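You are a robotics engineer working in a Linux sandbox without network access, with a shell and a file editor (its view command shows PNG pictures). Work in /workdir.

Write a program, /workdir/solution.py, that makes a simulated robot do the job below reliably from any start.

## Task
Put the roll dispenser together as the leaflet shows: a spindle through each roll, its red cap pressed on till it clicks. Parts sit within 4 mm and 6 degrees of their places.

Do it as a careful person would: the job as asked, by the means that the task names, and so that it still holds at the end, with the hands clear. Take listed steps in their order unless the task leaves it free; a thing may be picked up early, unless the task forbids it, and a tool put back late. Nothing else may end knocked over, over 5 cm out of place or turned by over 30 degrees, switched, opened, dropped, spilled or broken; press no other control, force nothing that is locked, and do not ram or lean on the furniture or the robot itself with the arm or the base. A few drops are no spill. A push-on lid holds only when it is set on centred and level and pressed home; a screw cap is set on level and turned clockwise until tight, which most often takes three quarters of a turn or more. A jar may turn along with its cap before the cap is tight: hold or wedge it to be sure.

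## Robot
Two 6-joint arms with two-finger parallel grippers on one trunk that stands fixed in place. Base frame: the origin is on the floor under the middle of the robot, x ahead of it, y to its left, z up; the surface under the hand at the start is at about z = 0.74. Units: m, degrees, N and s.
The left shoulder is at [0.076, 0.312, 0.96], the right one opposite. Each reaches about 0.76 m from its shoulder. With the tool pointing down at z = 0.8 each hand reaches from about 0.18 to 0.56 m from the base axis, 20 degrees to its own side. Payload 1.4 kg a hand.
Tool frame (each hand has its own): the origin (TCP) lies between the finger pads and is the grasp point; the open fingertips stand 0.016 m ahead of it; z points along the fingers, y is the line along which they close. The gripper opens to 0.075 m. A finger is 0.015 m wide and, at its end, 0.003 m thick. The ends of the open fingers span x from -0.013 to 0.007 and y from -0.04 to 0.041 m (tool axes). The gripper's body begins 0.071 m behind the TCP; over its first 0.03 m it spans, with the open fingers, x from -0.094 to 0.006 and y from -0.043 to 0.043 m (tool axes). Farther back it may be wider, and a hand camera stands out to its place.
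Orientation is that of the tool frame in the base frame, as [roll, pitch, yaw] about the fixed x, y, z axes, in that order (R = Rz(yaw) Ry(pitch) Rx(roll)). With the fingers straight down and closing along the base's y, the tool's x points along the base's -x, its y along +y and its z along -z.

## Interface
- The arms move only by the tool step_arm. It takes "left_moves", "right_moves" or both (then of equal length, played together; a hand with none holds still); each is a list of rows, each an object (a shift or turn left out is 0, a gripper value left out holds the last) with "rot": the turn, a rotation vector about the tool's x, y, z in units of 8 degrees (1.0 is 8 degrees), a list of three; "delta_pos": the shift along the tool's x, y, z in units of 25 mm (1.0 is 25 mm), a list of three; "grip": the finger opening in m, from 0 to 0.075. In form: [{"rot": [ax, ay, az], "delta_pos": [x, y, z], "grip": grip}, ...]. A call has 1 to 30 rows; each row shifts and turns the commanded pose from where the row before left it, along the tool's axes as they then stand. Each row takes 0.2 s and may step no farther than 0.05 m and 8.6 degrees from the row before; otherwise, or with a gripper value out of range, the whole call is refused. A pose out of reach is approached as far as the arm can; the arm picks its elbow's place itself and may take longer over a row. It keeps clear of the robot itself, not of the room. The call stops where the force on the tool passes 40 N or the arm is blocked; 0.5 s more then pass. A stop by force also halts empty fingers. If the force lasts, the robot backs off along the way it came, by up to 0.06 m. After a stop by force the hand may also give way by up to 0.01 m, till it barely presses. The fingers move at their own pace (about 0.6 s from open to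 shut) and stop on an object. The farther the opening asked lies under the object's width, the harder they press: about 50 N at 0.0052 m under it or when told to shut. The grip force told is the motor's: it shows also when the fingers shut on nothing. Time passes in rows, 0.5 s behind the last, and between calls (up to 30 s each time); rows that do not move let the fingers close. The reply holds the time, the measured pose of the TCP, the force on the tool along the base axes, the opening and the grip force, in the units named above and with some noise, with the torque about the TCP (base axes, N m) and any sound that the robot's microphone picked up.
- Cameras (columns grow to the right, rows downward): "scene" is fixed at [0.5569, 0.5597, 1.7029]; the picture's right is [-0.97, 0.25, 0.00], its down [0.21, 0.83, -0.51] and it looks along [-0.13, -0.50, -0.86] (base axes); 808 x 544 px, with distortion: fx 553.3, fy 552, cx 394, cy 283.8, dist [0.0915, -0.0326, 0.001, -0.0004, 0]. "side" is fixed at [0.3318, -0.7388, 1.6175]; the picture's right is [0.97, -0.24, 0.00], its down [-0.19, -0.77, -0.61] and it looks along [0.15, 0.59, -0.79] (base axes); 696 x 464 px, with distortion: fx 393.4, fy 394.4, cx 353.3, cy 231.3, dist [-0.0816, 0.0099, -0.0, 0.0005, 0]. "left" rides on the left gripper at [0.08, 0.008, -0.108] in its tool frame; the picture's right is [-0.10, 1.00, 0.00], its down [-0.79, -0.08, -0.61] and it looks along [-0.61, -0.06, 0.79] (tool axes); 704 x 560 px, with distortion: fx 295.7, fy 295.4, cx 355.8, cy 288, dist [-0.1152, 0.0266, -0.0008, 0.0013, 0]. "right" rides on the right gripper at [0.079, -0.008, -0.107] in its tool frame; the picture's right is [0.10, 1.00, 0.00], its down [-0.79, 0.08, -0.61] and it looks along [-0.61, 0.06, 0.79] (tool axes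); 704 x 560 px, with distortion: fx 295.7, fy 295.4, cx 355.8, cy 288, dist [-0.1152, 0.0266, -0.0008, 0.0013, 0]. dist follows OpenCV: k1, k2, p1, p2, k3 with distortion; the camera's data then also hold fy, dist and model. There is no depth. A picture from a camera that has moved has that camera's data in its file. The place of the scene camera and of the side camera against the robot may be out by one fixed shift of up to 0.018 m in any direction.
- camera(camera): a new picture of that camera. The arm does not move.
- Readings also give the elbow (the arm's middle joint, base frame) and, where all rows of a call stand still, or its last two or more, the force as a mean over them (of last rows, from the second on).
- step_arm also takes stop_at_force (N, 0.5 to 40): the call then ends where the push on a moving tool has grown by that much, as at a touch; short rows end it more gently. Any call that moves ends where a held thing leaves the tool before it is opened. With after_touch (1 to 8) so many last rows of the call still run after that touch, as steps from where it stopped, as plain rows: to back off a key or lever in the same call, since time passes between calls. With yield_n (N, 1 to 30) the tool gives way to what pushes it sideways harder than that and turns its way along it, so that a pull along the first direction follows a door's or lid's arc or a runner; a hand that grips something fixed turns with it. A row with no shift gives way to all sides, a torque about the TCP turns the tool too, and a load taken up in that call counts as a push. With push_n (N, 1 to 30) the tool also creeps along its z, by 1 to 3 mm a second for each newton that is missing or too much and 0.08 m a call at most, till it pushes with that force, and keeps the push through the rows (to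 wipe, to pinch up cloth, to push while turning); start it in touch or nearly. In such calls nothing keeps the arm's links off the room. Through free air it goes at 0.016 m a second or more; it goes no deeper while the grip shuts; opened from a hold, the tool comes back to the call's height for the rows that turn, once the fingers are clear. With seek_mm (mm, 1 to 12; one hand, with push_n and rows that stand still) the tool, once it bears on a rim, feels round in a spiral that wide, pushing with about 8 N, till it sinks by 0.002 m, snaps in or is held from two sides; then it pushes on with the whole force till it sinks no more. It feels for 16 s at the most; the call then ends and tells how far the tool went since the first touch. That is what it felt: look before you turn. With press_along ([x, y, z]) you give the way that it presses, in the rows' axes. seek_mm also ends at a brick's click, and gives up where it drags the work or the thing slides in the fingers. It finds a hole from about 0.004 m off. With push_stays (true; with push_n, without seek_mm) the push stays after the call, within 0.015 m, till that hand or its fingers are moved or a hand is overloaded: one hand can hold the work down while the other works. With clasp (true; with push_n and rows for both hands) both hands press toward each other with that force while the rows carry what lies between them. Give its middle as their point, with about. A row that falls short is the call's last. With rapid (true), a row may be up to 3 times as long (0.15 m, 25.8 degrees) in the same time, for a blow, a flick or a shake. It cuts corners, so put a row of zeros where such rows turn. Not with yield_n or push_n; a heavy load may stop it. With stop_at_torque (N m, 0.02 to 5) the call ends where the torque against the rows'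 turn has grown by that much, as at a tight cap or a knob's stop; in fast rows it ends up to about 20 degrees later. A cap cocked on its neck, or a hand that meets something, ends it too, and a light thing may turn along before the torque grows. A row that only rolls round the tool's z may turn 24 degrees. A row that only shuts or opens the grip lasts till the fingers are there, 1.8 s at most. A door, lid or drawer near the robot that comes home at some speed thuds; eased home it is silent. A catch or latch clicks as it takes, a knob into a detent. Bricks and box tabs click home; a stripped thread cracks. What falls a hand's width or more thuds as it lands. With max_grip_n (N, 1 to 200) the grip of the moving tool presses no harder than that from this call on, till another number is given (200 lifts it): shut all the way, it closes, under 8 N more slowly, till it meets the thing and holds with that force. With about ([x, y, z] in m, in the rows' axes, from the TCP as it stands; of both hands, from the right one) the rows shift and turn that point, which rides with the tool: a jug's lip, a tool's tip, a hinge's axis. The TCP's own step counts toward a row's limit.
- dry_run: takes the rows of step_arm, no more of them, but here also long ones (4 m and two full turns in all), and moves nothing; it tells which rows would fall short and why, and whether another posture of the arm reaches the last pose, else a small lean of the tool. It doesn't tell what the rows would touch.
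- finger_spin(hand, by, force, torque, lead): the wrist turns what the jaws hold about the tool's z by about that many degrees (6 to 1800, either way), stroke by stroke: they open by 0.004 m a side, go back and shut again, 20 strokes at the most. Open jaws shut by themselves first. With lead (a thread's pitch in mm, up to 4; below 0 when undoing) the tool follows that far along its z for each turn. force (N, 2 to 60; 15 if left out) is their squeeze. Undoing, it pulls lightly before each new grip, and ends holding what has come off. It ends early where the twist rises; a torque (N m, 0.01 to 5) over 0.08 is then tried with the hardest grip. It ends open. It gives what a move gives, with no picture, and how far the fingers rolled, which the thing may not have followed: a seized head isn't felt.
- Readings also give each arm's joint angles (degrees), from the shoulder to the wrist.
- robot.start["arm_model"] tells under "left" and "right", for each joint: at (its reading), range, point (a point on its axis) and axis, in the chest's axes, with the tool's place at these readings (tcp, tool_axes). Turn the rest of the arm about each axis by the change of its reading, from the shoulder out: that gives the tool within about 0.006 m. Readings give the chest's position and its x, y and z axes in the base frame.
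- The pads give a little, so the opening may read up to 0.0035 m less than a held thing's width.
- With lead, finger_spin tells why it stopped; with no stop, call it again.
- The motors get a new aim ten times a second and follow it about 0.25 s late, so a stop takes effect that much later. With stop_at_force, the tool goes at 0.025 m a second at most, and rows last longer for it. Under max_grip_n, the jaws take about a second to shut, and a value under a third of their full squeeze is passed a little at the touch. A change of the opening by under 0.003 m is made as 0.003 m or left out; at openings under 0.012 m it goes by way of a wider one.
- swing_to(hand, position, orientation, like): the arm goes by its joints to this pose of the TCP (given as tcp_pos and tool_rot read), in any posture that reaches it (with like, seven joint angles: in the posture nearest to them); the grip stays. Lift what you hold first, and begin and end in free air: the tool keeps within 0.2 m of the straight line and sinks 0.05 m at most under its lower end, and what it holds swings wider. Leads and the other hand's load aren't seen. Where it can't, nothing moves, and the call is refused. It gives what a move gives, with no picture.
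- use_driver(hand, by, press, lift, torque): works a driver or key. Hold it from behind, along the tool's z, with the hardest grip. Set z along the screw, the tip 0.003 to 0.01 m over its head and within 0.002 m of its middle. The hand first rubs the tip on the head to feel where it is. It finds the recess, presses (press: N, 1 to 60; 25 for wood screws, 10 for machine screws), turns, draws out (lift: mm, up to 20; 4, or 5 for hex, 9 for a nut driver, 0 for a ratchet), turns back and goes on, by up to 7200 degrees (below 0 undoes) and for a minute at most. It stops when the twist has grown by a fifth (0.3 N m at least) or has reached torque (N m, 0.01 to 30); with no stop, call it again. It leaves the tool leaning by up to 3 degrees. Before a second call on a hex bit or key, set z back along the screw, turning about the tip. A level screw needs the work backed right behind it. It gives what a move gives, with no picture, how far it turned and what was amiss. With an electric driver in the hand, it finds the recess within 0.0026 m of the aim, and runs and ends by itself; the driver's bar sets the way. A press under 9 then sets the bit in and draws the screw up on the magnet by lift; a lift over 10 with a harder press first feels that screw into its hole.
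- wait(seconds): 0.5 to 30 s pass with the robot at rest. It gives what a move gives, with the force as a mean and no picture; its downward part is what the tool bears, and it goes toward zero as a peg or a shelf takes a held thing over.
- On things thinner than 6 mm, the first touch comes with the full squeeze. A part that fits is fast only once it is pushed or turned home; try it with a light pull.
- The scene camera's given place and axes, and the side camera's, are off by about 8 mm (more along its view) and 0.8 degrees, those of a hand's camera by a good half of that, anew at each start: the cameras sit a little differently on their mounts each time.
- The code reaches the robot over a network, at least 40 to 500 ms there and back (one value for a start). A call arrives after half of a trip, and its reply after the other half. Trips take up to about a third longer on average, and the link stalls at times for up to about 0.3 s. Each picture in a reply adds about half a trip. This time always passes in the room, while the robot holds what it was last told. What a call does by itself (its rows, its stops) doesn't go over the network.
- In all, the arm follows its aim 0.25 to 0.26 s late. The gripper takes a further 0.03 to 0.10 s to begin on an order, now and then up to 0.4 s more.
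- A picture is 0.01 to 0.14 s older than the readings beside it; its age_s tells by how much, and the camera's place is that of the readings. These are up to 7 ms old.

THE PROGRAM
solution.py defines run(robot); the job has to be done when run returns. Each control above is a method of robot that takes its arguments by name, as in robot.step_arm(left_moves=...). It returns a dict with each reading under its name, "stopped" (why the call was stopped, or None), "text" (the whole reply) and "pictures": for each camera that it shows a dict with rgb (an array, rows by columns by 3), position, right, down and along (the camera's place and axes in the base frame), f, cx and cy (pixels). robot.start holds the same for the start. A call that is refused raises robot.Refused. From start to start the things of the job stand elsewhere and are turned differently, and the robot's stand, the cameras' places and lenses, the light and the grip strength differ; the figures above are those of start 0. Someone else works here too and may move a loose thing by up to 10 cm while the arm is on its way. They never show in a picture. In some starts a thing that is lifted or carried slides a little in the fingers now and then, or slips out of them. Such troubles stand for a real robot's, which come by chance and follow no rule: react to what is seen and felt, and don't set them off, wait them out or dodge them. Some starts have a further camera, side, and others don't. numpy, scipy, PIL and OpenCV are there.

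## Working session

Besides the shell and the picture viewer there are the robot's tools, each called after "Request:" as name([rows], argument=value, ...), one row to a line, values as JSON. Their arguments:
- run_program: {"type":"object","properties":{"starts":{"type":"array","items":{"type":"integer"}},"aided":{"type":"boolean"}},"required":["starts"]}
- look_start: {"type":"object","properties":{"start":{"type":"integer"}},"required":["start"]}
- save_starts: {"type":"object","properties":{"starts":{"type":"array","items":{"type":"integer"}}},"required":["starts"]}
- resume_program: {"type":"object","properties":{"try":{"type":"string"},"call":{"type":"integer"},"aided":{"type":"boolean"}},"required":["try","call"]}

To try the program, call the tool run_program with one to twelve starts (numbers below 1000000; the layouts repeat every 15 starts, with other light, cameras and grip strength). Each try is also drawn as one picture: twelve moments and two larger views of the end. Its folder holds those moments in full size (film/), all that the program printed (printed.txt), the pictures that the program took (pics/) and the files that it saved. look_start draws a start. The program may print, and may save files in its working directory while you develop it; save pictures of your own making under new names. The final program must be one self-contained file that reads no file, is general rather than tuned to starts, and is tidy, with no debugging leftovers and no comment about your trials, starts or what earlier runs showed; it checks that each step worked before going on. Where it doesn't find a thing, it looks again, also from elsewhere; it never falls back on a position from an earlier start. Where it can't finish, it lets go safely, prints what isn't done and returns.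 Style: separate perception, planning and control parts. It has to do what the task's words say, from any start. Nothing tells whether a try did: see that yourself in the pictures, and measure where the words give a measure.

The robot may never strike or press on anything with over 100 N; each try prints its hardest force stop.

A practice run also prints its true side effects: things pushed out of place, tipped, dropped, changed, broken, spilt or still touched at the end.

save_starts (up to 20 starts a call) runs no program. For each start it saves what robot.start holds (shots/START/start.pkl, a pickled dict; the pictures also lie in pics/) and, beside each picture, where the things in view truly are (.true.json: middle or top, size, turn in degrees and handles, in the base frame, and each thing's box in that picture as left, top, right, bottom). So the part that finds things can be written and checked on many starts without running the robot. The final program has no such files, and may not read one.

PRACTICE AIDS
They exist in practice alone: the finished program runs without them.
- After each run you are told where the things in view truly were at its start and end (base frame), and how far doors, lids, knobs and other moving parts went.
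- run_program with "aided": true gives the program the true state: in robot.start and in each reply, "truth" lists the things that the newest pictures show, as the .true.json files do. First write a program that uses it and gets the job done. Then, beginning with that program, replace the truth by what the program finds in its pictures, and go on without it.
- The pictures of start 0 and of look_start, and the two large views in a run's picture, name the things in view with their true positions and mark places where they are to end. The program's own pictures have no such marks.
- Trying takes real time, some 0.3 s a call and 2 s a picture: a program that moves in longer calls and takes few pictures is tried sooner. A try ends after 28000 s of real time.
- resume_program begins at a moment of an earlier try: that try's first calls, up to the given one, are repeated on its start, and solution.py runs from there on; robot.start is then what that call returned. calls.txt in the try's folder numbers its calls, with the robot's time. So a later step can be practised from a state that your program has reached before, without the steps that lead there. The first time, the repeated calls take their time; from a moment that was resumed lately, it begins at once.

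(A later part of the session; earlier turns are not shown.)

```bash
cd /workdir && ls -la . src && wc -l src/*.py && ls runs 2>/dev/null; ls -d 0* 2>/dev/null
```

```text
.:
total 284
drwxr-xr-x  9 agent agent   4096 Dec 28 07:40 .
drwxr-xr-x 22 root  root    4096 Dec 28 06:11 ..
-rw-r--r--  1 agent agent    275 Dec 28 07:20 build.py
-rw-r--r--  1 agent agent    894 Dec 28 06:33 crop.py
-rw-r--r--  1 agent agent   2885 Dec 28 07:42 dev.py
-rw-r--r--  1 agent agent   5398 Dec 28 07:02 finger.pkl
-rw-r--r--  1 agent agent 109119 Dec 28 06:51 fit4b.pkl
-rw-r--r--  1 agent agent    730 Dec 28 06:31 mont.py
-rw-r--r--  1 agent agent    457 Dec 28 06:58 mount2.pkl
drwxr-xr-x  2 agent agent   4096 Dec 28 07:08 old
drwxr-xr-x  2 agent agent   4096 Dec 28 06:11 pics
drwxr-xr-x  8 agent agent   4096 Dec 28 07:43 runs
drwxr-xr-x 17 agent agent   4096 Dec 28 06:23 shots
-rw-r--r--  1 agent agent  75404 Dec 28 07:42 solution.py
drwxr-xr-x  2 agent agent   4096 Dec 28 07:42 src
drwxr-xr-x  3 agent agent   4096 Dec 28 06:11 start0
-rw-r--r--  1 agent agent    489 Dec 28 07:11 t1.py
-rw-r--r--  1 agent agent    783 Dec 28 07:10 t2.py
-rw-r--r--  1 agent agent    620 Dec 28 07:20 t3.py
-rw-r--r--  1 agent agent    776 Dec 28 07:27 t4.py
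-rw-r--r--  1 agent agent    288 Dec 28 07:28 t5.py
-rw-r--r--  1 agent agent    889 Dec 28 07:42 t6.py
-rw-r--r--  1 agent agent    786 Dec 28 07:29 t7.py
-rw-r--r--  1 agent agent    673 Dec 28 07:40 t8.py
-rw-r--r--  1 agent agent   1691 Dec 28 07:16 top.py
drwxr-xr-x  2 agent agent   4096 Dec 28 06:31 v

src:
total 108
drwxr-xr-x 2 agent agent  4096 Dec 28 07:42 .
drwxr-xr-x 9 agent agent  4096 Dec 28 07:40 ..
-rw-r--r-- 1 agent agent  3279 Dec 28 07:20 a_geom.py
-rw-r--r-- 1 agent agent  3425 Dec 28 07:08 b_kin.py
-rw-r--r-- 1 agent agent 12801 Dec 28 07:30 c_shape.py
-rw-r--r-- 1 agent agent  7056 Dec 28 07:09 d_belief.py
-rw-r--r-- 1 agent agent 10194 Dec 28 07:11 e_view.py
-rw-r--r-- 1 agent agent 11628 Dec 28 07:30 f_eyes.py
-rw-r--r-- 1 agent agent  9765 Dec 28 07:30 g_plan.py
-rw-r--r-- 1 agent agent  5428 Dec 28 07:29 h_arms.py
-rw-r--r-- 1 agent agent  3610 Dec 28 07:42 x_dev.py
-rw-r--r-- 1 agent agent  1751 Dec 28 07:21 x_e1.py
-rw-r--r-- 1 agent agent  3669 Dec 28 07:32 x_e2.py
-rw-r--r-- 1 agent agent  8212 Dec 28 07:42 x_e3.py
  126 src/a_geom.py
   74 src/b_kin.py
  239 src/c_shape.py
  151 src/d_belief.py
  179 src/e_view.py
  224 src/f_eyes.py
  191 src/g_plan.py
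  103 src/h_arms.py
   54 src/x_dev.py
   31 src/x_e1.py
   62 src/x_e2.py
  121 src/x_e3.py
 1555 total
002_start4
003_start4
004_start2
005_start7
006_start7
007_start7
```

```bash
cd /workdir && cat src/a_geom.py src/b_kin.py src/c_shape.py
```

```text
"""Assembles the roll dispenser: three rolls, three spindles, three caps and the guide bar.

The parts of this file: geometry, kinematics, shapes, perception, planning, control, the job.
Lengths are in metres and angles in radians; poses are 4 x 4 matrices in the base frame.
"""
import functools
import itertools
from collections import namedtuple

import cv2
import numpy as np
from scipy.spatial import ConvexHull
from scipy.spatial.transform import Rotation

# ======================================================================================
# Geometry
# ======================================================================================
MM = 0.001
DEG = np.pi / 180
EX, EY, EZ = np.eye(3)
TABLE = 0.74
norm = np.linalg.norm


def unit(v):
    v = np.asarray(v, float)
    return v / np.maximum(norm(v, axis=-1, keepdims=True), 1e-12)


def turn(vector):
    """Rotation matrix of a rotation vector."""
    return cv2.Rodrigues(np.asarray(vector, float))[0]


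def turn_vector(R):
    return Rotation.from_matrix(R).as_rotvec()


def pose(p=(0, 0, 0), R=None):
    T = np.eye(4)
    T[:3, 3] = p
    if R is not None:
        T[:3, :3] = R
    return T


def spun(vector):
    return pose(R=turn(vector))


def flat_pose(x, y, z, yaw):
    return pose((x, y, z), turn(EZ * yaw))


def inverse(T):
    return pose(-T[:3, :3].T @ T[:3, 3], T[:3, :3].T)


def apply(T, points):
    return np.asarray(points) @ T[:3, :3].T + T[:3, 3]


def shifted(T, shift):
    T = np.array(T)
    T[..., :3, 3] += shift
    return T


def nudged(T, twist):
    """T shifted by twist[:3] and turned about its own origin by twist[3:] (outer axes)."""
    return pose(T[:3, 3] + twist[:3], turn(twist[3:]) @ T[:3, :3])


def twist_between(A, B):
    """The twist with nudged(A, twist) == B."""
    return np.r_[B[:3, 3] - A[:3, 3], turn_vector(B[:3, :3] @ A[:3, :3].T)]


def twist_turn(R):
    """The matrix that turns both halves of a twist."""
    return np.kron(np.eye(2), R)


def twist_carry(lever):
    """The matrix that gives a rigid body's twist at a point that lies by the lever from its origin."""
    M = np.eye(6)
    M[:3, 3:] = np.cross(np.eye(3), lever).T
    return M


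def spread(shift, angle):
    """Covariance of a twist from standard deviations in mm and degrees (one or three of each)."""
    return np.diag(np.r_[np.ones(3) * shift * MM, np.ones(3) * angle * DEG] ** 2)


def heading(T):
    return np.arctan2(T[1, 0], T[0, 0])


def levelled(T):
    """A round thing's pose, rolled about its x axis till its y axis is level."""
    across = np.cross(EZ, T[:3, 0])
    if norm(across) < 0.05:
        return T
    return pose(T[:3, 3], np.c_[T[:3, 0], unit(across), np.cross(T[:3, 0], unit(across))])


def wrap(angle, period=2 * np.pi):
    return (angle + period / 2) % period - period / 2


def ramp(value, low, high):
    return np.clip((value - low) / (high - low), 0, 1)


def lattice(*axes):
    return np.array(list(itertools.product(*axes)), float)


def line_of_poses(A, B, step, angle_step=6 * DEG):
    """Evenly spaced poses from A (left out) to B."""
    twist = twist_between(A, B)
    count = max(1, int(np.ceil(max(norm(twist[:3]) / step, norm(twist[3:]) / angle_step))))
    return [nudged(A, twist * k / count) for k in range(1, count + 1)]


# ======================================================================================
# Kinematics
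# ======================================================================================
SIDE = {'left': 1.0, 'right': -1.0}
HANDS = tuple(SIDE)
OTHER = {'left': 'right', 'right': 'left'}
SHOULDER_OFFSET, UPPER_ARM, FOREARM, WRIST_DROP = 0.02, 0.264, (0.245, 0.06), 0.074
ELBOW_KINK = np.arctan2(FOREARM[1], FOREARM[0])
WRIST_IN_TOOL = np.array([-0.044, 0.0, -0.1663])
TOOL_DOWN = np.diag([-1.0, 1.0, -1.0])
JOINT_LOW = np.array([-110, -60, 2, -88, -88, -118]) * DEG
JOINT_HIGH = np.array([110, 118, 175, 88, 88, 118]) * DEG
OPEN = 0.075


def shoulder(hand):
    return np.array([0.06, 0.3 * SIDE[hand], 0.96])


def chain(q):
    """The tool's pose, and a point on and the direction of each joint's axis, seen from the shoulder."""
    R = turn(EZ * q[0])
    pitch_axis = R[:, 1]
    points = [np.zeros(3), R[:, 0] * SHOULDER_OFFSET]
    R = R @ turn(EY * q[1])
    points.append(points[-1] + R[:, 2] * UPPER_ARM)
    R = R @ turn(EY * (q[2] - np.pi / 2))
    points.append(points[-1] + R[:, 0] * FOREARM[0] + R[:, 2] * FOREARM[1])
    R = R @ turn(EY * (q[3] - np.pi / 2))
    wrist, yaw_axis = points[-1] - R[:, 2] * WRIST_DROP, R[:, 0]
    R = R @ turn(EX * q[4])
    roll_axis = R[:, 2]
    R = R @ turn(EZ * q[5]) @ TOOL_DOWN
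    axes = [EZ, pitch_axis, pitch_axis, pitch_axis, yaw_axis, roll_axis]
    return pose(wrist - R @ WRIST_IN_TOOL, R), np.array(points + [wrist, wrist]), np.array(axes)


def solve_joints(T):
    """Joint angles for one pose or a stack of poses seen from the shoulder (elbow straight if too far)."""
    R = T[..., :3, :3]
    w = T[..., :3, 3] + R @ WRIST_IN_TOOL
    q1 = np.arctan2(w[..., 1], w[..., 0])
    out = np.stack([np.cos(q1), np.sin(q1), 0 * q1], -1)
    up = -R[..., :, 2]
    q5 = np.arcsin(np.clip(-(up * np.cross(EZ, out)).sum(-1), -1, 1))
    lean = np.arctan2((up * out).sum(-1), up[..., 2])
    yaw_axis = out * np.cos(lean)[..., None] - EZ * np.sin(lean)[..., None]
    q6 = np.arctan2((-R[..., :, 0] * np.cross(up, yaw_axis)).sum(-1), (-R[..., :, 0] * yaw_axis).sum(-1))
    r = np.hypot(w[..., 0], w[..., 1]) - SHOULDER_OFFSET + WRIST_DROP * np.sin(lean)
    z = w[..., 2] + WRIST_DROP * np.cos(lean)
    fore = np.hypot(*FOREARM)
    bend = np.arccos(np.clip((r * r + z * z - UPPER_ARM ** 2 - fore ** 2) / (2 * UPPER_ARM * fore), -1, 1))
    q2 = np.arctan2(r, z) - np.arctan2(fore * np.sin(bend), UPPER_ARM + fore * np.cos(bend))
    q3 = bend + ELBOW_KINK
    return np.stack([q1, q2, q3, lean + np.pi - q2 - q3, q5, q6], -1)


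def joint_room(q):
    """How far the joints stay from their limits and the elbow from being straight."""
    return np.minimum(np.minimum(q - JOINT_LOW, JOINT_HIGH - q).min(-1), (q[..., 2] - ELBOW_KINK - 14 * DEG) / 2)


def arm_balls(points):
    """Centres and radii of balls that cover an arm down to its wrist."""
    chainline = [(points[1], points[2], 6, 0.045), (points[2], points[3], 6, 0.045), (points[3], points[4], 3, 0.045)]
    return (np.vstack([np.linspace(a, b, count) for a, b, count, _ in chainline]),
            np.concatenate([np.full(count, radius) for _, _, count, radius in chainline]))


def tool_turn(azimuth=0.0, lean=0.0, spin=0.0):
    """Fingers down, spun about their axis, then leant outward along the given azimuth."""
    return turn(EZ * azimuth) @ turn(EY * -lean) @ turn(EZ * spin) @ TOOL_DOWN


# ======================================================================================
# Shapes of the parts and of the gripper (drawn in mm)
# ======================================================================================
PALE, GREY, DARK, RED, GREEN, BROWN = range(6)
Outline = namedtuple('Outline', 'point tangent outward colour')


class Shape:
    """Convex pieces (for hiding and for clearance) and the edges that a camera can see."""

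    def __init__(self, spacing=3.0):
        self.spacing = spacing * MM
        self.corners, self.creases, self.tubes, self.patches = [], [], [], []

    def bulk(self, corners):
        """A convex piece whose edges are not looked for."""
        self.corners.append(np.array(corners, float) * MM)
        return self

    def hull(self, corners, colour):
        """A convex piece with sharp edges."""
        corners = self.bulk(corners).corners[-1]
        planes = self.planes_of(corners)
        touches = np.abs(corners @ planes[:, :3].T + planes[:, 3]) < 1e-7
        for i, j in itertools.combinations(range(len(corners)), 2):
            normals = planes[touches[i] & touches[j], :3]
            if len(normals) == 2 and normals[0] @ normals[1] < 0.9:
                for point in self.along(corners[i], corners[j]):
                    self.creases.append((point, unit(corners[j] - corners[i]), *normals, colour, True))
        return self

    def prism(self, xs, section, colour):
        return self.hull([(x, y, z) for x in xs for y, z in section], colour)

    def turned(self, profile, T=np.eye(4)):
        """A round piece about T's x axis: (x, radius, colour from there on), outside to the left of the line."""
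        colours = [entry[2] for entry in profile]
        profile = np.array([entry[:2] for entry in profile], float) * MM
        steps = unit(np.diff(profile, axis=0))
        normals = np.c_[-steps[:, 1], steps[:, 0]]
        origin, axis = T[:3, 3], T[:3, 0]

        def spokes(count):
            angles = np.arange(count) * 2 * np.pi / count
            return np.outer(np.cos(angles), T[:3, 1]) + np.outer(np.sin(angles), T[:3, 2])
        for (x, r), before, after, colour in zip(profile[1:-1], normals, normals[1:], colours[1:]):
            for spoke in spokes(20 if r < 7 * MM else 36):
                self.creases.append((origin + x * axis + r * spoke, np.cross(axis, spoke), before[0] * axis
                                     + before[1] * spoke, after[0] * axis + after[1] * spoke, colour, False))
        for (x0, r0), (x1, r1), colour in zip(profile, profile[1:], colours):
            if r0 == r1 and x1 > x0:
                self.tubes.append((self.along(origin + x0 * axis, origin + x1 * axis), axis, r0, colour))
        widest = profile[profile[:, 1] == profile[:, 1].max()][[0, -1]]
        return self.bulk(np.vstack([origin + x * axis + r * spokes(12) for x, r in widest]) / MM)

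    def patch(self, xs, ys, zs, colour):
        """Points inside the thing that show this colour from all sides."""
        self.patches.append((lattice(xs, ys, zs) * MM, colour))
        return self

    def along(self, a, b):
        count = max(1, int(norm(b - a) / self.spacing + 0.37))
        return a + np.outer((np.arange(count) + 0.5) / count, b - a)

    @staticmethod
    def planes_of(corners):
        planes = ConvexHull(corners).equations
        return planes[np.unique(planes.round(6) + 0.0, axis=0, return_index=True)[1]]

    def done(self):
        """Packs the pieces into one array and drops the edges where two of them join."""
        planes = [self.planes_of(corners) for corners in self.corners]
        self.planes = np.array([np.resize(p, (max(map(len, planes)), 4)) for p in planes])
        self.low, self.high = np.vstack(self.corners).min(0), np.vstack(self.corners).max(0)
        if self.creases:
            point, tangent, n1, n2, colour, may_join = (np.array(c) for c in zip(*self.creases))
            apart = 0.3 * MM * unit(n1 - n2)
            keep = ~may_join | (np.minimum(self.distance(point + apart), self.distance(point - apart)) > -0.05 * MM)
            self.creases = [c[keep] for c in (point, tangent, n1, n2, colour)]
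        return self

    def skin(self, spacing):
        """Points on the pieces' faces, about this far apart."""
        points = []
        for corners in self.corners:
            for face in corners[ConvexHull(corners).simplices]:
                count = int(norm(face - np.roll(face, 1, 0), axis=1).max() / spacing * 1.5) + 2
                shares = lattice(*[np.linspace(0, 1, count)] * 2)
                shares = shares[shares.sum(1) < 1.001]
                points.append(face[0] + shares @ (face[1:] - face[0]))
        points = np.vstack(self.corners + points)
        first = np.unique(np.round(points / spacing), axis=0, return_index=True)[1]
        return np.unique(np.vstack(self.corners + [points[first]]), axis=0)

    def distance(self, points):
        """Distance of points from the nearest piece (never too large; below zero inside)."""
        flat = self.planes.reshape(-1, 4)
        heights = flat[:, :3] @ points.T + flat[:, 3:]
        return heights.reshape(*self.planes.shape[:2], len(points)).max(1).min(0)

    def hides(self, points, eye, grown=-0.3 * MM):
        """Which points lie behind a piece as seen from the eye."""
        rays = eye - points
        cuts = (np.array([self.low - 3 * MM, self.high + 3 * MM])[:, None] - points) / np.where(rays == 0, 1e-9, rays)
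        hidden = np.maximum(cuts.min(0).max(1), 0) < np.minimum(cuts.max(0).min(1), 1)
        flat = self.planes.reshape(-1, 4)
        size = (hidden.sum(), *self.planes.shape[:2])
        height = (points[hidden] @ flat[:, :3].T + flat[:, 3] - grown).reshape(size)
        slope = (rays[hidden] @ flat[:, :3].T).reshape(size)
        cut = -height / np.where(np.abs(slope) < 1e-9, 1e-9, slope)
        enter = np.where(slope <= -1e-9, cut, 0).max(2)
        leave = np.where(slope > -1e-9, cut, 1).min(2)
        hidden[hidden] = (np.maximum(enter, 0) < leave).any(1)
        return hidden

    def outline(self, eye):
        """The edge points that show from the eye; outward is zero for edges inside the silhouette."""
        point, tangent, n1, n2, colour = self.creases
        view = unit(eye - point)
        facing = np.sort(np.c_[(view * n1).sum(1), (view * n2).sum(1)])
        rim = facing[:, 0] < 0
        seen = np.where(rim, facing[:, 1] > 0.05, facing[:, 0] > 0.1)
        parts = [(point[seen], tangent[seen], (unit(n1 + n2) * rim[:, None])[seen], colour[seen])]
        for centres, axis, radius, colour in self.tubes:
            toward = eye - centres[0] - axis * (axis @ (eye - centres[0]))
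            ratio = radius / norm(toward)
            for sign in (1, -1) if ratio < 0.9 else ():
                out = ratio * unit(toward) + sign * np.sqrt(1 - ratio ** 2) * np.cross(axis, unit(toward))
                same = np.ones((len(centres), 1))
                parts.append((centres + radius * out, same * axis, same * out, np.full(len(centres), colour)))
        edges = Outline(*(np.concatenate(c) for c in zip(*parts)))
        return subset(edges, ~self.hides(edges.point, eye))


def subset(edges, keep):
    return Outline(*(column[keep] for column in edges))


UPRIGHT = turn(EY * -np.pi / 2)
CRADLES = (0.076, 0.016, -0.044)
AXIS_HEIGHT, WALL, PLATE_TOP, PEG_ROW = 0.035, 0.113, 0.013, -0.089
SPINDLE_HALF, KNOB_FACE, CAP_HALF = 0.133, 0.111, 0.012


def frame_shape(tb=13.0, zs=28.4, pz=31.0, za=24.1, f=9.5, g=13.0):
    """Origin under the plate's middle, x toward the knobs, y away from the pegs."""
    shape = Shape(4.0).hull(lattice((-113, 113), (-104, 104), (0, tb)), PALE)
    ends = [-74] + [y / MM + d for y in CRADLES[::-1] for d in (-7.5, 7.5)] + [104]
    for side in (1, -1):
        xs = (side * 105, side * 113)
        shape.hull(lattice(xs, (-74, 104), (tb, zs)), PALE)
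        for a, b in zip(ends[::2], ends[1::2]):
            shape.prism(xs, [(a, zs), (b, zs), (b, 54), (b - 4, 58), (a + 4, 58), (a, 54)], PALE)
        shape.turned([(tb, 4, GREY), (pz - 3, 4, GREY), (pz, 2.3, GREY), (pz, 0, GREY)],
                     pose((side * 0.09, PEG_ROW, 0), UPRIGHT))
        for y in CRADLES:
            shape.prism((-80, 80), [(y / MM + side * d, z) for d, z in [(f, tb), (20, za), (24.1, za), (g, tb)]], PALE)
    return shape.patch((-107, 0, 107), range(-60, 101, 32), [12], PALE).patch(range(-99, 100, 33), [-95], [12], PALE).done()


def roll_shape(colour, core=12.0, label=26.0, s1=23.5, s2=21.0):
    rim = GREY if colour == PALE else colour
    band = [(-label, 22, GREY)] * (colour != PALE) + [(-s1, 22, GREEN), (-s2, 22, GREY), (s2, 22, GREEN),
                                                      (s1, 22, GREY)] + [(label, 22, rim)] * (colour != PALE)
    profile = [(-70, core, BROWN), (-100, core, BROWN), (-100, 22, rim), *band, (100, 22, rim),
               (100, core, BROWN), (70, core, BROWN)]
    return Shape().turned(profile).patch((-92, -65, -38, 38, 65, 92), (-14, 14), [0], colour).done()


def spindle_shape(r=6.0, tl=4.6, k=111.0, kr=13.6):
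    """x points from the tip to the knob."""
    shape = Shape().turned([(-133, 0, GREY), (-133, 3.1, GREY), (-133 + tl, r, GREY), (k, r, GREY)])
    shape.turned([(k, r, DARK), (k, kr - 1, DARK), (k + 1, kr, DARK), (132, kr, DARK), (133, kr - 1, DARK),
                  (133, 0, DARK)])
    return shape.patch(range(-125, 101, 25), [0], [0], GREY).patch((117, 127), (-7, 7), [0], DARK).done()


def cap_shape(r=13.8, bore=7.0, ch=1.8):
    """x points out of the bore."""
    profile = [(-12, 0), (-12, r - ch), (ch - 12, r), (12, r), (12, bore), (0, bore)]
    return Shape().turned([(x, radius, RED) for x, radius in profile]).patch((-8, 8), (-9, 0, 9), [0], RED).done()


def bar_shape(hx=90.0, hr=5.0):
    shape = Shape(4.0).hull(lattice((-110, 110), (-10, 10), (-11, 11)), GREY)
    for x, side in itertools.product((-hx, hx), (1, -1)):
        hole = pose((x * MM, 0, 0), turn(EY * side * np.pi / 2))
        shape.turned([(11, hr + 1, GREY), (11, hr, GREY), (6, hr, GREY)], hole).corners.pop()
    return shape.patch(range(-105, 106, 30), (-5, 5), [0], GREY).done()


def rest_shape(t=5.0):
    """Origin under the board's middle, x toward the spindles' knobs."""
    shape = Shape(4.0).hull(lattice((-100, 100), (-80, 80), (0, t)), BROWN)
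    for x, y, side in itertools.product((-80, 80), (-60, 0, 60), (1, -1)):
        section = [(2, t), (2, 15), (12, 24), (16, 22), (16, t)]
        shape.bulk([(x + dx, y + side * dy, z) for dx in (-6, 6) for dy, z in section])
    return shape.patch(range(-90, 91, 45), (-75, -30, 30, 75), [t], BROWN).done()


def leaflet_shape(w=210.0, run=150.0, h=265.0, depth=193.0):
    """Origin under the middle of the sheet's lower edge, y to the back."""
    shape = Shape(8.0).prism((-w, w), [(0, 0), (1, 0), (run + 1, h), (run, h)], PALE)
    shape.bulk([(x, y, z) for x in (5 - w, w - 5) for y, z in [(10, 0), (depth, 0), (run * 0.8 + 8, h * 0.8)]])
    for share in (0.04, 0.3, 0.6):
        shape.patch(range(-195, 196, 65), [run * share], [h * share], PALE)
    return shape.done()


FINGER_FRONT = [(6.1, 23.0, -48), (6.1, 14.6, -28), (5.3, 7.6, -9), (6, 4.9, 4), (6, 2.7, 16), (6, 0, 16)]
FINGER_BACK = [(-5.4, 0, 16), (-21.8, 0.15, -3), (-40.5, 1.6, -23)]


@functools.lru_cache(maxsize=None)
def gripper_shape(opening):
    """The hand in the tool frame with its camera as the last piece; opening in whole mm."""
    sections = [(16, -6, 2.7), (-9, -28, 7.6), (-30, -48, 15.5), (-50, -92, 24), (-72, -94, 24)]
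    shape = Shape()
    for side, pair in itertools.product((1, -1), zip(sections, sections[1:])):
        shape.bulk([(x, side * (opening / 2 + y), z) for z, back, thick in pair for x in (back, 6) for y in (0, thick)])
    shape.bulk(lattice((-94, 8), (-45, 45), (-101, -72))).bulk(lattice((-10, 8), (-45, 45), (-72, -63)))
    shape.bulk([(-44 + 34 * np.cos(a), 34 * np.sin(a), z) for a in np.arange(8) * np.pi / 4 for z in (-101, -170)])
    return shape.bulk([*lattice([-12], (-6, 6), (-138, -120)), *lattice((66, 104), (-24, 24), (-138, -94))]).done()


class FingerEdges:
    """The fingers' silhouette, which shows a hand's camera where it sits on the hand."""

    def __init__(self, opening):
        line = np.array(FINGER_FRONT + FINGER_BACK) * MM + EY * opening / 2
        pairs = [(a * (1, side, 1), b * (1, side, 1), side) for side in (1, -1) for a, b in zip(line, line[1:])]
        self.parts = [(p, unit(b - a), side) for a, b, side in pairs for p in Shape(2.0).along(a, b)]

    def outline(self, eye):
        point, tangent, side = (np.array(c) for c in zip(*self.parts))
        outward = unit(np.cross(tangent, eye - point)) * side[:, None]
        return Outline(point, tangent, outward, np.full(len(point), DARK))
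```

```bash
cd /workdir && cat src/d_belief.py src/e_view.py
```

```text
# ======================================================================================
# Perception: the estimate of where everything is
# ======================================================================================
ROLLS = ('green roll', 'white roll', 'brown roll')
SPINDLES = ('spindle 1', 'spindle 2', 'spindle 3')
CAPS = ('cap 1', 'cap 2', 'cap 3')
THINGS = ('frame', 'rest', *ROLLS, *SPINDLES, 'leaflet', 'bar', *CAPS)
FIXED_CAMERAS = ('scene', 'side')
ARM_SLACK = spread(0.9, 0.13)


def make_shapes():
    return {'frame': frame_shape(), 'rest': rest_shape(), 'bar': bar_shape(), 'leaflet': leaflet_shape(),
            **dict(zip(ROLLS, map(roll_shape, (GREEN, PALE, BROWN)))),
            **dict.fromkeys(SPINDLES, spindle_shape()), **dict.fromkeys(CAPS, cap_shape())}


class Belief:
    """A tree of uncertain poses with one joint covariance (an iterated Kalman filter).

    Each arm has a shoulder, offsets of its joints' readings, some slack at the tool, which is
    forgotten as the arm moves, and a camera. A thing hangs on the table, a hand or another thing.
    """

    def __init__(self):
        names = [f'{part} {hand}' for hand in HANDS for part in ('shoulder', 'joints', 'camera')]
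        names += [*HANDS, *THINGS, *(f'camera {name}' for name in FIXED_CAMERAS)]
        self.slot = {name: slice(6 * k, 6 * k + 6) for k, name in enumerate(names)}
        self.cov = np.zeros((6 * len(names),) * 2)
        self.parent, self.local, self.read_joints = {}, {}, {}
        self.opening = dict.fromkeys(HANDS, OPEN)
        self.shapes = make_shapes()
        for hand in HANDS:
            self.put(f'shoulder {hand}', None, pose(shoulder(hand)), spread(3, 0.4))
            self.put(f'joints {hand}', f'shoulder {hand}', np.zeros(6), np.eye(6) * (2.2 * DEG) ** 2)
            self.put(hand, f'joints {hand}', np.eye(4), ARM_SLACK)

    def put(self, name, parent, local, cov):
        """Sets a pose anew, with its covariance in the parent's axes."""
        slot = self.slot[name]
        self.parent[name], self.local[name] = parent, local
        self.cov[slot], self.cov[:, slot] = 0, 0
        self.cov[slot, slot] = cov

    def hang(self, name, parent, cov):
        """Hands a thing over to another parent where it is."""
        self.put(name, parent, inverse(self.pose(parent)) @ self.pose(name), cov)

    def loosen(self, name, cov):
        self.cov[self.slot[name], self.slot[name]] += cov

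    def forget(self, name):
        """What hangs on a forgotten thing is known again once that is found."""
        self.parent.pop(name, None)

    def knows(self, name):
        return name is None or name in self.parent and self.knows(self.parent[name])

    def known(self):
        return [name for name in THINGS if self.knows(name)]

    def children(self, name):
        return [child for child in self.known() if self.parent[child] == name]

    def set_reading(self, hand, tool):
        """Takes the tool's pose as the motors tell it."""
        q = solve_joints(shifted(tool, -shoulder(hand)))
        way = norm((q - self.read_joints.get(hand, q)) * (1, 1, 1, 0.5, 0.5, 0.2))
        self.read_joints[hand] = q
        if way > 0.1 * DEG:
            kept, slot = 0.9 * np.exp(-way / 0.25), self.slot[hand]
            self.local[hand] = nudged(np.eye(4), kept * twist_between(np.eye(4), self.local[hand]))
            self.cov[slot] *= kept
            self.cov[:, slot] *= kept
            self.loosen(hand, (1 - kept ** 2) * ARM_SLACK)
            self.loosen(f'joints {hand}', np.eye(6) * min(way, 0.5) * (0.04 * DEG) ** 2)

    def joints(self, hand):
        return self.read_joints[hand] + self.local[f'joints {hand}']

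    def step(self, name):
        """A pose in its parent's frame, and the twist of it that each of its six states gives."""
        if not name.startswith('joints'):
            return self.local[name], np.eye(6)
        T, points, axes = chain(self.joints(name.split()[1]))
        return T, np.vstack([np.cross(axes, T[:3, 3] - points).T, axes.T])

    def pose(self, name):
        return np.eye(4) if name is None else self.pose(self.parent[name]) @ self.step(name)[0]

    def locate(self, name):
        """A pose in the base frame, and its twist as a linear function of the state."""
        if name is None:
            return np.eye(4), np.zeros((6, len(self.cov)))
        outer, J = self.locate(self.parent[name])
        local, own = self.step(name)
        T = outer @ local
        J = twist_carry(T[:3, 3] - outer[:3, 3]) @ J
        J[:, self.slot[name]] += twist_turn(outer[:3, :3]) @ own
        return T, J

    def relative(self, name, base):
        """The same, seen from another pose of the tree."""
        (T, J), (B, K) = self.locate(name), self.locate(base)
        return inverse(B) @ T, twist_turn(B[:3, :3].T) @ (J - twist_carry(T[:3, 3] - B[:3, 3]) @ K)

    def expected(self, name, base):
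        T, H = self.relative(name, base)
        return T, H @ self.cov @ H.T

    def surprise(self, name, camera, sighting):
        """Squared Mahalanobis distance of a sighting from what is expected."""
        T, cov = self.expected(name, camera)
        miss = sighting.weights @ twist_between(T, sighting.pose) + sighting.rest
        return miss @ np.linalg.solve(sighting.weights @ cov @ sighting.weights.T + np.eye(6), miss)

    def learn(self, name, camera, sighting):
        before, change = dict(self.local), np.zeros(len(self.cov))
        for _ in range(3):
            T, H = self.relative(name, camera)
            H = sighting.weights @ H
            miss = sighting.weights @ twist_between(T, sighting.pose) + sighting.rest
            gain = np.linalg.solve(H @ self.cov @ H.T + np.eye(6), H @ self.cov).T
            change = gain @ (miss + H @ change)
            for key, value in before.items():
                step = change[self.slot[key]]
                self.local[key] = value + step if value.ndim == 1 else nudged(value, step)
        self.cov -= gain @ H @ self.cov
        self.cov = (self.cov + self.cov.T) / 2

    # ---- the arms as they truly stand ----
    def joints_for(self, hand, tools):
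        """True joint angles that bring the tool to these poses, and the room that they leave."""
        q = solve_joints(inverse(self.pose(f'shoulder {hand}')) @ np.asarray(tools) @ inverse(self.local[hand]))
        return q, np.minimum(joint_room(q - self.local[f'joints {hand}']), (q[..., 2] - ELBOW_KINK - 10 * DEG) / 2)

    def tool_at(self, hand, q):
        return self.pose(f'shoulder {hand}') @ chain(q)[0] @ self.local[hand]

    def reading_at(self, hand, q):
        """What the motors tell of the tool's pose at these true joint angles."""
        return shifted(chain(q - self.local[f'joints {hand}'])[0], shoulder(hand))

    def balls(self, hand, q=None):
        centres, radii = arm_balls(chain(self.joints(hand) if q is None else q)[1])
        return apply(self.pose(f'shoulder {hand}'), centres), radii

    def gripper(self, hand):
        return gripper_shape(round(self.opening[hand] / MM))


# ======================================================================================
# Perception: fitting a shape to a picture
# ======================================================================================
Sighting = namedtuple('Sighting', 'pose weights rest count matched coloured evidence share')


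class View:
    """One picture: its lens, maps of how well each pixel suits each colour, and where the robot hides it."""

    def __init__(self, picture, table_tone=None):
        self.focus = np.array([picture['f'], picture.get('fy', picture['f'])])
        self.centre = np.array([picture['cx'], picture['cy']])
        self.distortion = np.r_[picture.get('dist', []), np.zeros(5)][:5]
        rgb = cv2.GaussianBlur(picture['rgb'].astype(np.float32), (0, 0), 0.7)
        self.size = np.array(rgb.shape[1::-1])
        self.contrast = rgb - 0.6 * rgb.mean(2, keepdims=True)
        red, green, blue = np.log(cv2.GaussianBlur(rgb, (0, 0), 0.7) + 4).transpose(2, 0, 1)
        tones = np.dstack([red - blue, red + blue - 2 * green, (red + green + blue) / 3])
        self.table_tone = self.find_table(tones, table_tone)
        warm, pink, light = (tones - self.table_tone.astype(np.float32)).transpose(2, 0, 1)
        plain = ramp(warm, 0.05, 0.16) * ramp(warm, 0.75, 0.5) * ramp(np.abs(pink), 0.45, 0.25)
        self.colours = np.array([
            plain * ramp(light, -0.3, 0.1),
            plain * ramp(light, -0.9, -0.5),
            ramp(light, -0.35, -0.7) * ramp(np.abs(pink), 0.5, 0.3) * ramp(warm, 0.9, 0.6) * ramp(warm, 0, 0.1),
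            ramp(pink, 0.25, 0.55) * ramp(warm, 0.4, 0.7),
            ramp(pink, -0.5, -0.9) * ramp(warm + pink, 0.1, -0.3),
            ramp(warm, 0.5, 0.75) * ramp(pink, 0.35, 0.15) * ramp(warm + pink, 0.2, 0.45)])
        self.open = np.pad(np.ones(self.size[::-1] - 8, np.uint8), 4)

    @staticmethod
    def find_table(tones, guess):
        """The table is the bluest large surface."""
        tones = tones[::4, ::4].reshape(-1, 3)
        tones = tones[tones[:, 2] > 3.7]
        tone = np.median(tones[tones[:, 0] <= np.percentile(tones[:, 0], 12)], 0) if guess is None else guess
        for _ in range(3):
            near = norm(tones[:, :2] - tone[:2], axis=1) < 0.07
            if near.mean() > 0.04:
                tone = np.median(tones[near], 0)
        return tone

    def project(self, points):
        """Pixels of points in the camera's frame; far outside the picture for what the lens can't see."""
        flat = points[..., :2] / np.maximum(points[..., 2:], 1e-3)
        x, y = flat[..., :1], flat[..., 1:]
        k1, k2, p1, p2, k3 = self.distortion
        r2 = np.minimum(x * x + y * y, 3.0)
        bent = flat * (1 + r2 * (k1 + r2 * (k2 + r2 * k3)) + 2 * (p1 * y + p2 * x)) + r2 * (p2, p1)
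        return bent * self.focus + self.centre

    def cover(self, points, margin=3):
        """Marks the convex hull of the points as hidden."""
        points = points[points[:, 2] > 0.02]
        if len(points) > 2:
            hull = cv2.convexHull(np.clip(self.project(points), -3000, 3000).astype(np.int32))
            cv2.fillConvexPoly(self.open, hull, 0)
            cv2.polylines(self.open, [hull], True, 0, 2 * margin + 1)

    def index(self, pixels):
        pixels = np.clip(pixels + 0.5, 0, self.size - 1).astype(np.int32)
        return pixels[..., 1], pixels[..., 0]

    def shows(self, pixels):
        return self.open[self.index(pixels)] > 0

    def suits(self, pixels, colour):
        return self.colours[(colour, *self.index(pixels))]

    def sample(self, pixels):
        pixels = pixels.astype(np.float32)
        return cv2.remap(self.contrast, pixels, None, cv2.INTER_LINEAR, borderMode=cv2.BORDER_REPLICATE)


class Fitter:
    """Finds the pose, in the camera's frame, that lays a shape's edges on those of a picture."""

    def __init__(self, view, shape, others=()):
        self.view, self.shape, self.others = view, shape, others
        self.random, self.whole = np.random.default_rng(0), 1

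    def visible(self, T):
        """The edges that neither point at the camera nor lie behind other things."""
        eye = inverse(T)[:3, 3]
        edges = self.shape.outline(eye)
        keep = norm(np.cross(edges.tangent, unit(edges.point - eye)), axis=1) > 0.3
        self.whole = keep.sum()
        for shape, other in self.others:
            back = inverse(other)
            keep[keep] = ~shape.hides(apply(back @ T, edges.point[keep]), back[:3, 3], 0.0)
        return subset(edges, keep & (apply(T, edges.point)[:, 2] > 0.03))

    def laid(self, edges, T):
        """Pixels, outward normals, the pixels' change with a twist, and pixels to a metre."""
        points = apply(T, edges.point)
        pixels = self.view.project(points)
        lens = (self.view.project(points[:, None] + 1e-5 * np.eye(3)) - pixels[:, None]).transpose(0, 2, 1) / 1e-5
        along = unit(np.einsum('nij,nj->ni', lens, edges.tangent @ T[:3, :3].T))
        normals = along[:, ::-1] * (-1, 1)
        facing = np.einsum('ni,nij,nj->n', normals, lens, edges.outward @ T[:3, :3].T)
        J = np.concatenate([lens, np.cross((points - T[:3, 3])[:, None], lens)], 2)
        return pixels, normals * np.where(facing < 0, -1, 1)[:, None], J, self.view.focus[0] / points[:, 2]

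    def scatter(self, T, cov):
        """Tries many poses drawn from the prior, in ever narrower rounds, by the colours along the outline."""
        view, edges = self.view, self.visible(T)
        edges = subset(edges, (np.abs(view.project(apply(T, edges.point)) - view.centre) < view.size * 0.6).all(1))
        rim = edges.outward.any(1)
        edges = subset(edges, np.argsort(self.random.random(len(rim)) * np.where(rim, 1, 3))[:180])
        if len(edges.point) < 8:
            return T
        rim = edges.outward.any(1)
        values, vectors = np.linalg.eigh(cov)
        root = vectors * np.sqrt(np.maximum(values, 0))
        centre, width = np.zeros(6), 1.3
        for _ in range(6):
            pixels, normals, J, scale = self.laid(edges, nudged(T, root @ centre))
            blur = width * np.percentile(norm(np.einsum('ni,nik->nk', normals, J @ root), axis=1), 80)
            if blur < 0.9:
                break
            draws = self.random.normal(size=(1500 if blur > 6 else 500, 6)) * width
            tried = pixels + (draws @ (J @ root).reshape(-1, 6).T).reshape(len(draws), -1, 2)
            step = normals * np.clip(np.minimum(blur / 2, 4 * MM * scale), 2, 8)[:, None]
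            gain = rim * (view.suits(tried - step, edges.colour) - view.suits(tried + step, edges.colour))
            if blur < 8:
                jump = np.abs(view.sample(tried + 1.2 * normals) - view.sample(tried - 1.2 * normals)).sum(2)
                gain = gain + 0.6 * jump / (jump + 15)
            score = (gain * view.shows(tried)).mean(1) - 0.002 * ((centre + draws) ** 2).sum(1)
            best = np.argsort(-score)[:8]
            best = best[norm((tried[best] - tried[best[0]]).mean(1), axis=1) < blur / 2]
            centre, width = centre + draws[best].mean(0), width * 0.42
        return nudged(T, root @ centre)

    def find_edges(self, edges, pixels, normals, reach):
        """How far along each normal the likeliest edge lies, and how clear it is."""
        offsets = np.arange(-reach - 1, reach + 1.01, 0.5)
        line = pixels[:, None] + normals[:, None] * offsets[:, None]
        aside = (normals[:, ::-1] * (1, -1))[:, None]
        profile = sum(self.view.sample(line + k * aside) for k in (-1, 0, 1)) / 3
        slope = norm(profile[:, 2:] - profile[:, :-2], axis=2)
        middle, line, offsets = slope[:, 1:-1], line[:, 2:-2], offsets[2:-2]
        colour, step = edges.colour[:, None], 2 * normals[:, None]
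        sides = self.view.suits(line - step, colour) - self.view.suits(line + step, colour)
        score = middle / (middle + 4) * (1 + 0.7 * sides * edges.outward.any(1)[:, None])
        score *= np.exp(-(offsets / reach) ** 2) * ((middle >= slope[:, 2:]) & (middle > slope[:, :-2]) & (middle > 1.8))
        rows, best = np.arange(len(pixels)), score.argmax(1)
        a, b, c = (slope[rows, best + k] for k in range(3))
        return offsets[best] + 0.25 * (a - c) / np.minimum(a - 2 * b + c, -1e-6), (score.max(1) > 0) * np.minimum(b / 6, 1)

    def fit(self, expected, cov, floor=spread(0.25, 0.1)):
        """The sighting nearest to the expected pose, or None where too little of the shape is in view."""
        cov = cov + spread(0.3, 0.15)
        T, stiffness = self.scatter(expected, cov), np.linalg.inv(cov)
        for turn_number, reach in enumerate((4, 3, 2, 2)):
            if turn_number % 2 == 0:
                edges = self.visible(T)
                edges = subset(edges, self.view.shows(self.view.project(apply(T, edges.point))))
                if len(edges.point) < 10:
                    return None
            pixels, normals, J, scale = self.laid(edges, T)
            J = np.einsum('ni,nik->nk', normals, J)
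            offsets, clear = self.find_edges(edges, pixels, normals, reach)
            noise = 0.5 * np.sqrt(max(1.0, clear.sum() / 50))
            step, strayed = np.zeros(6), twist_between(expected, T)
            for _ in range(5):
                weight = clear / (1 + ((offsets - J @ step) / (0.35 * reach)) ** 2) ** 2 / noise ** 2
                step = np.linalg.solve(J.T * weight @ J + stiffness, J.T * weight @ offsets - stiffness @ strayed)
            T = nudged(T, step)
        misses, rim = offsets - J @ step, edges.outward.any(1)
        swell = rim * np.hypot(0.3, 0.25 * MM * scale)
        packed = np.linalg.qr(np.c_[J, swell, misses] * np.sqrt(weight)[:, None], mode='r')[:6]
        A, bias, rest = packed[:, :6], packed[:, 6], packed[:, 7]
        whiten = np.linalg.inv(np.linalg.cholesky(np.eye(6) + np.outer(bias, bias) + A @ floor @ A.T))
        hits = (clear > 0) & (np.abs(misses) < 1.1)
        inside = self.view.suits(pixels - 2.5 * normals, edges.colour)[rim]
        return Sighting(T, whiten @ A, whiten @ rest, len(hits), hits.mean(), inside.mean() if rim.any() else 0.0,
                        (clear * hits).sum() - 0.6 * (~hits).sum(), len(hits) / self.whole)
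```

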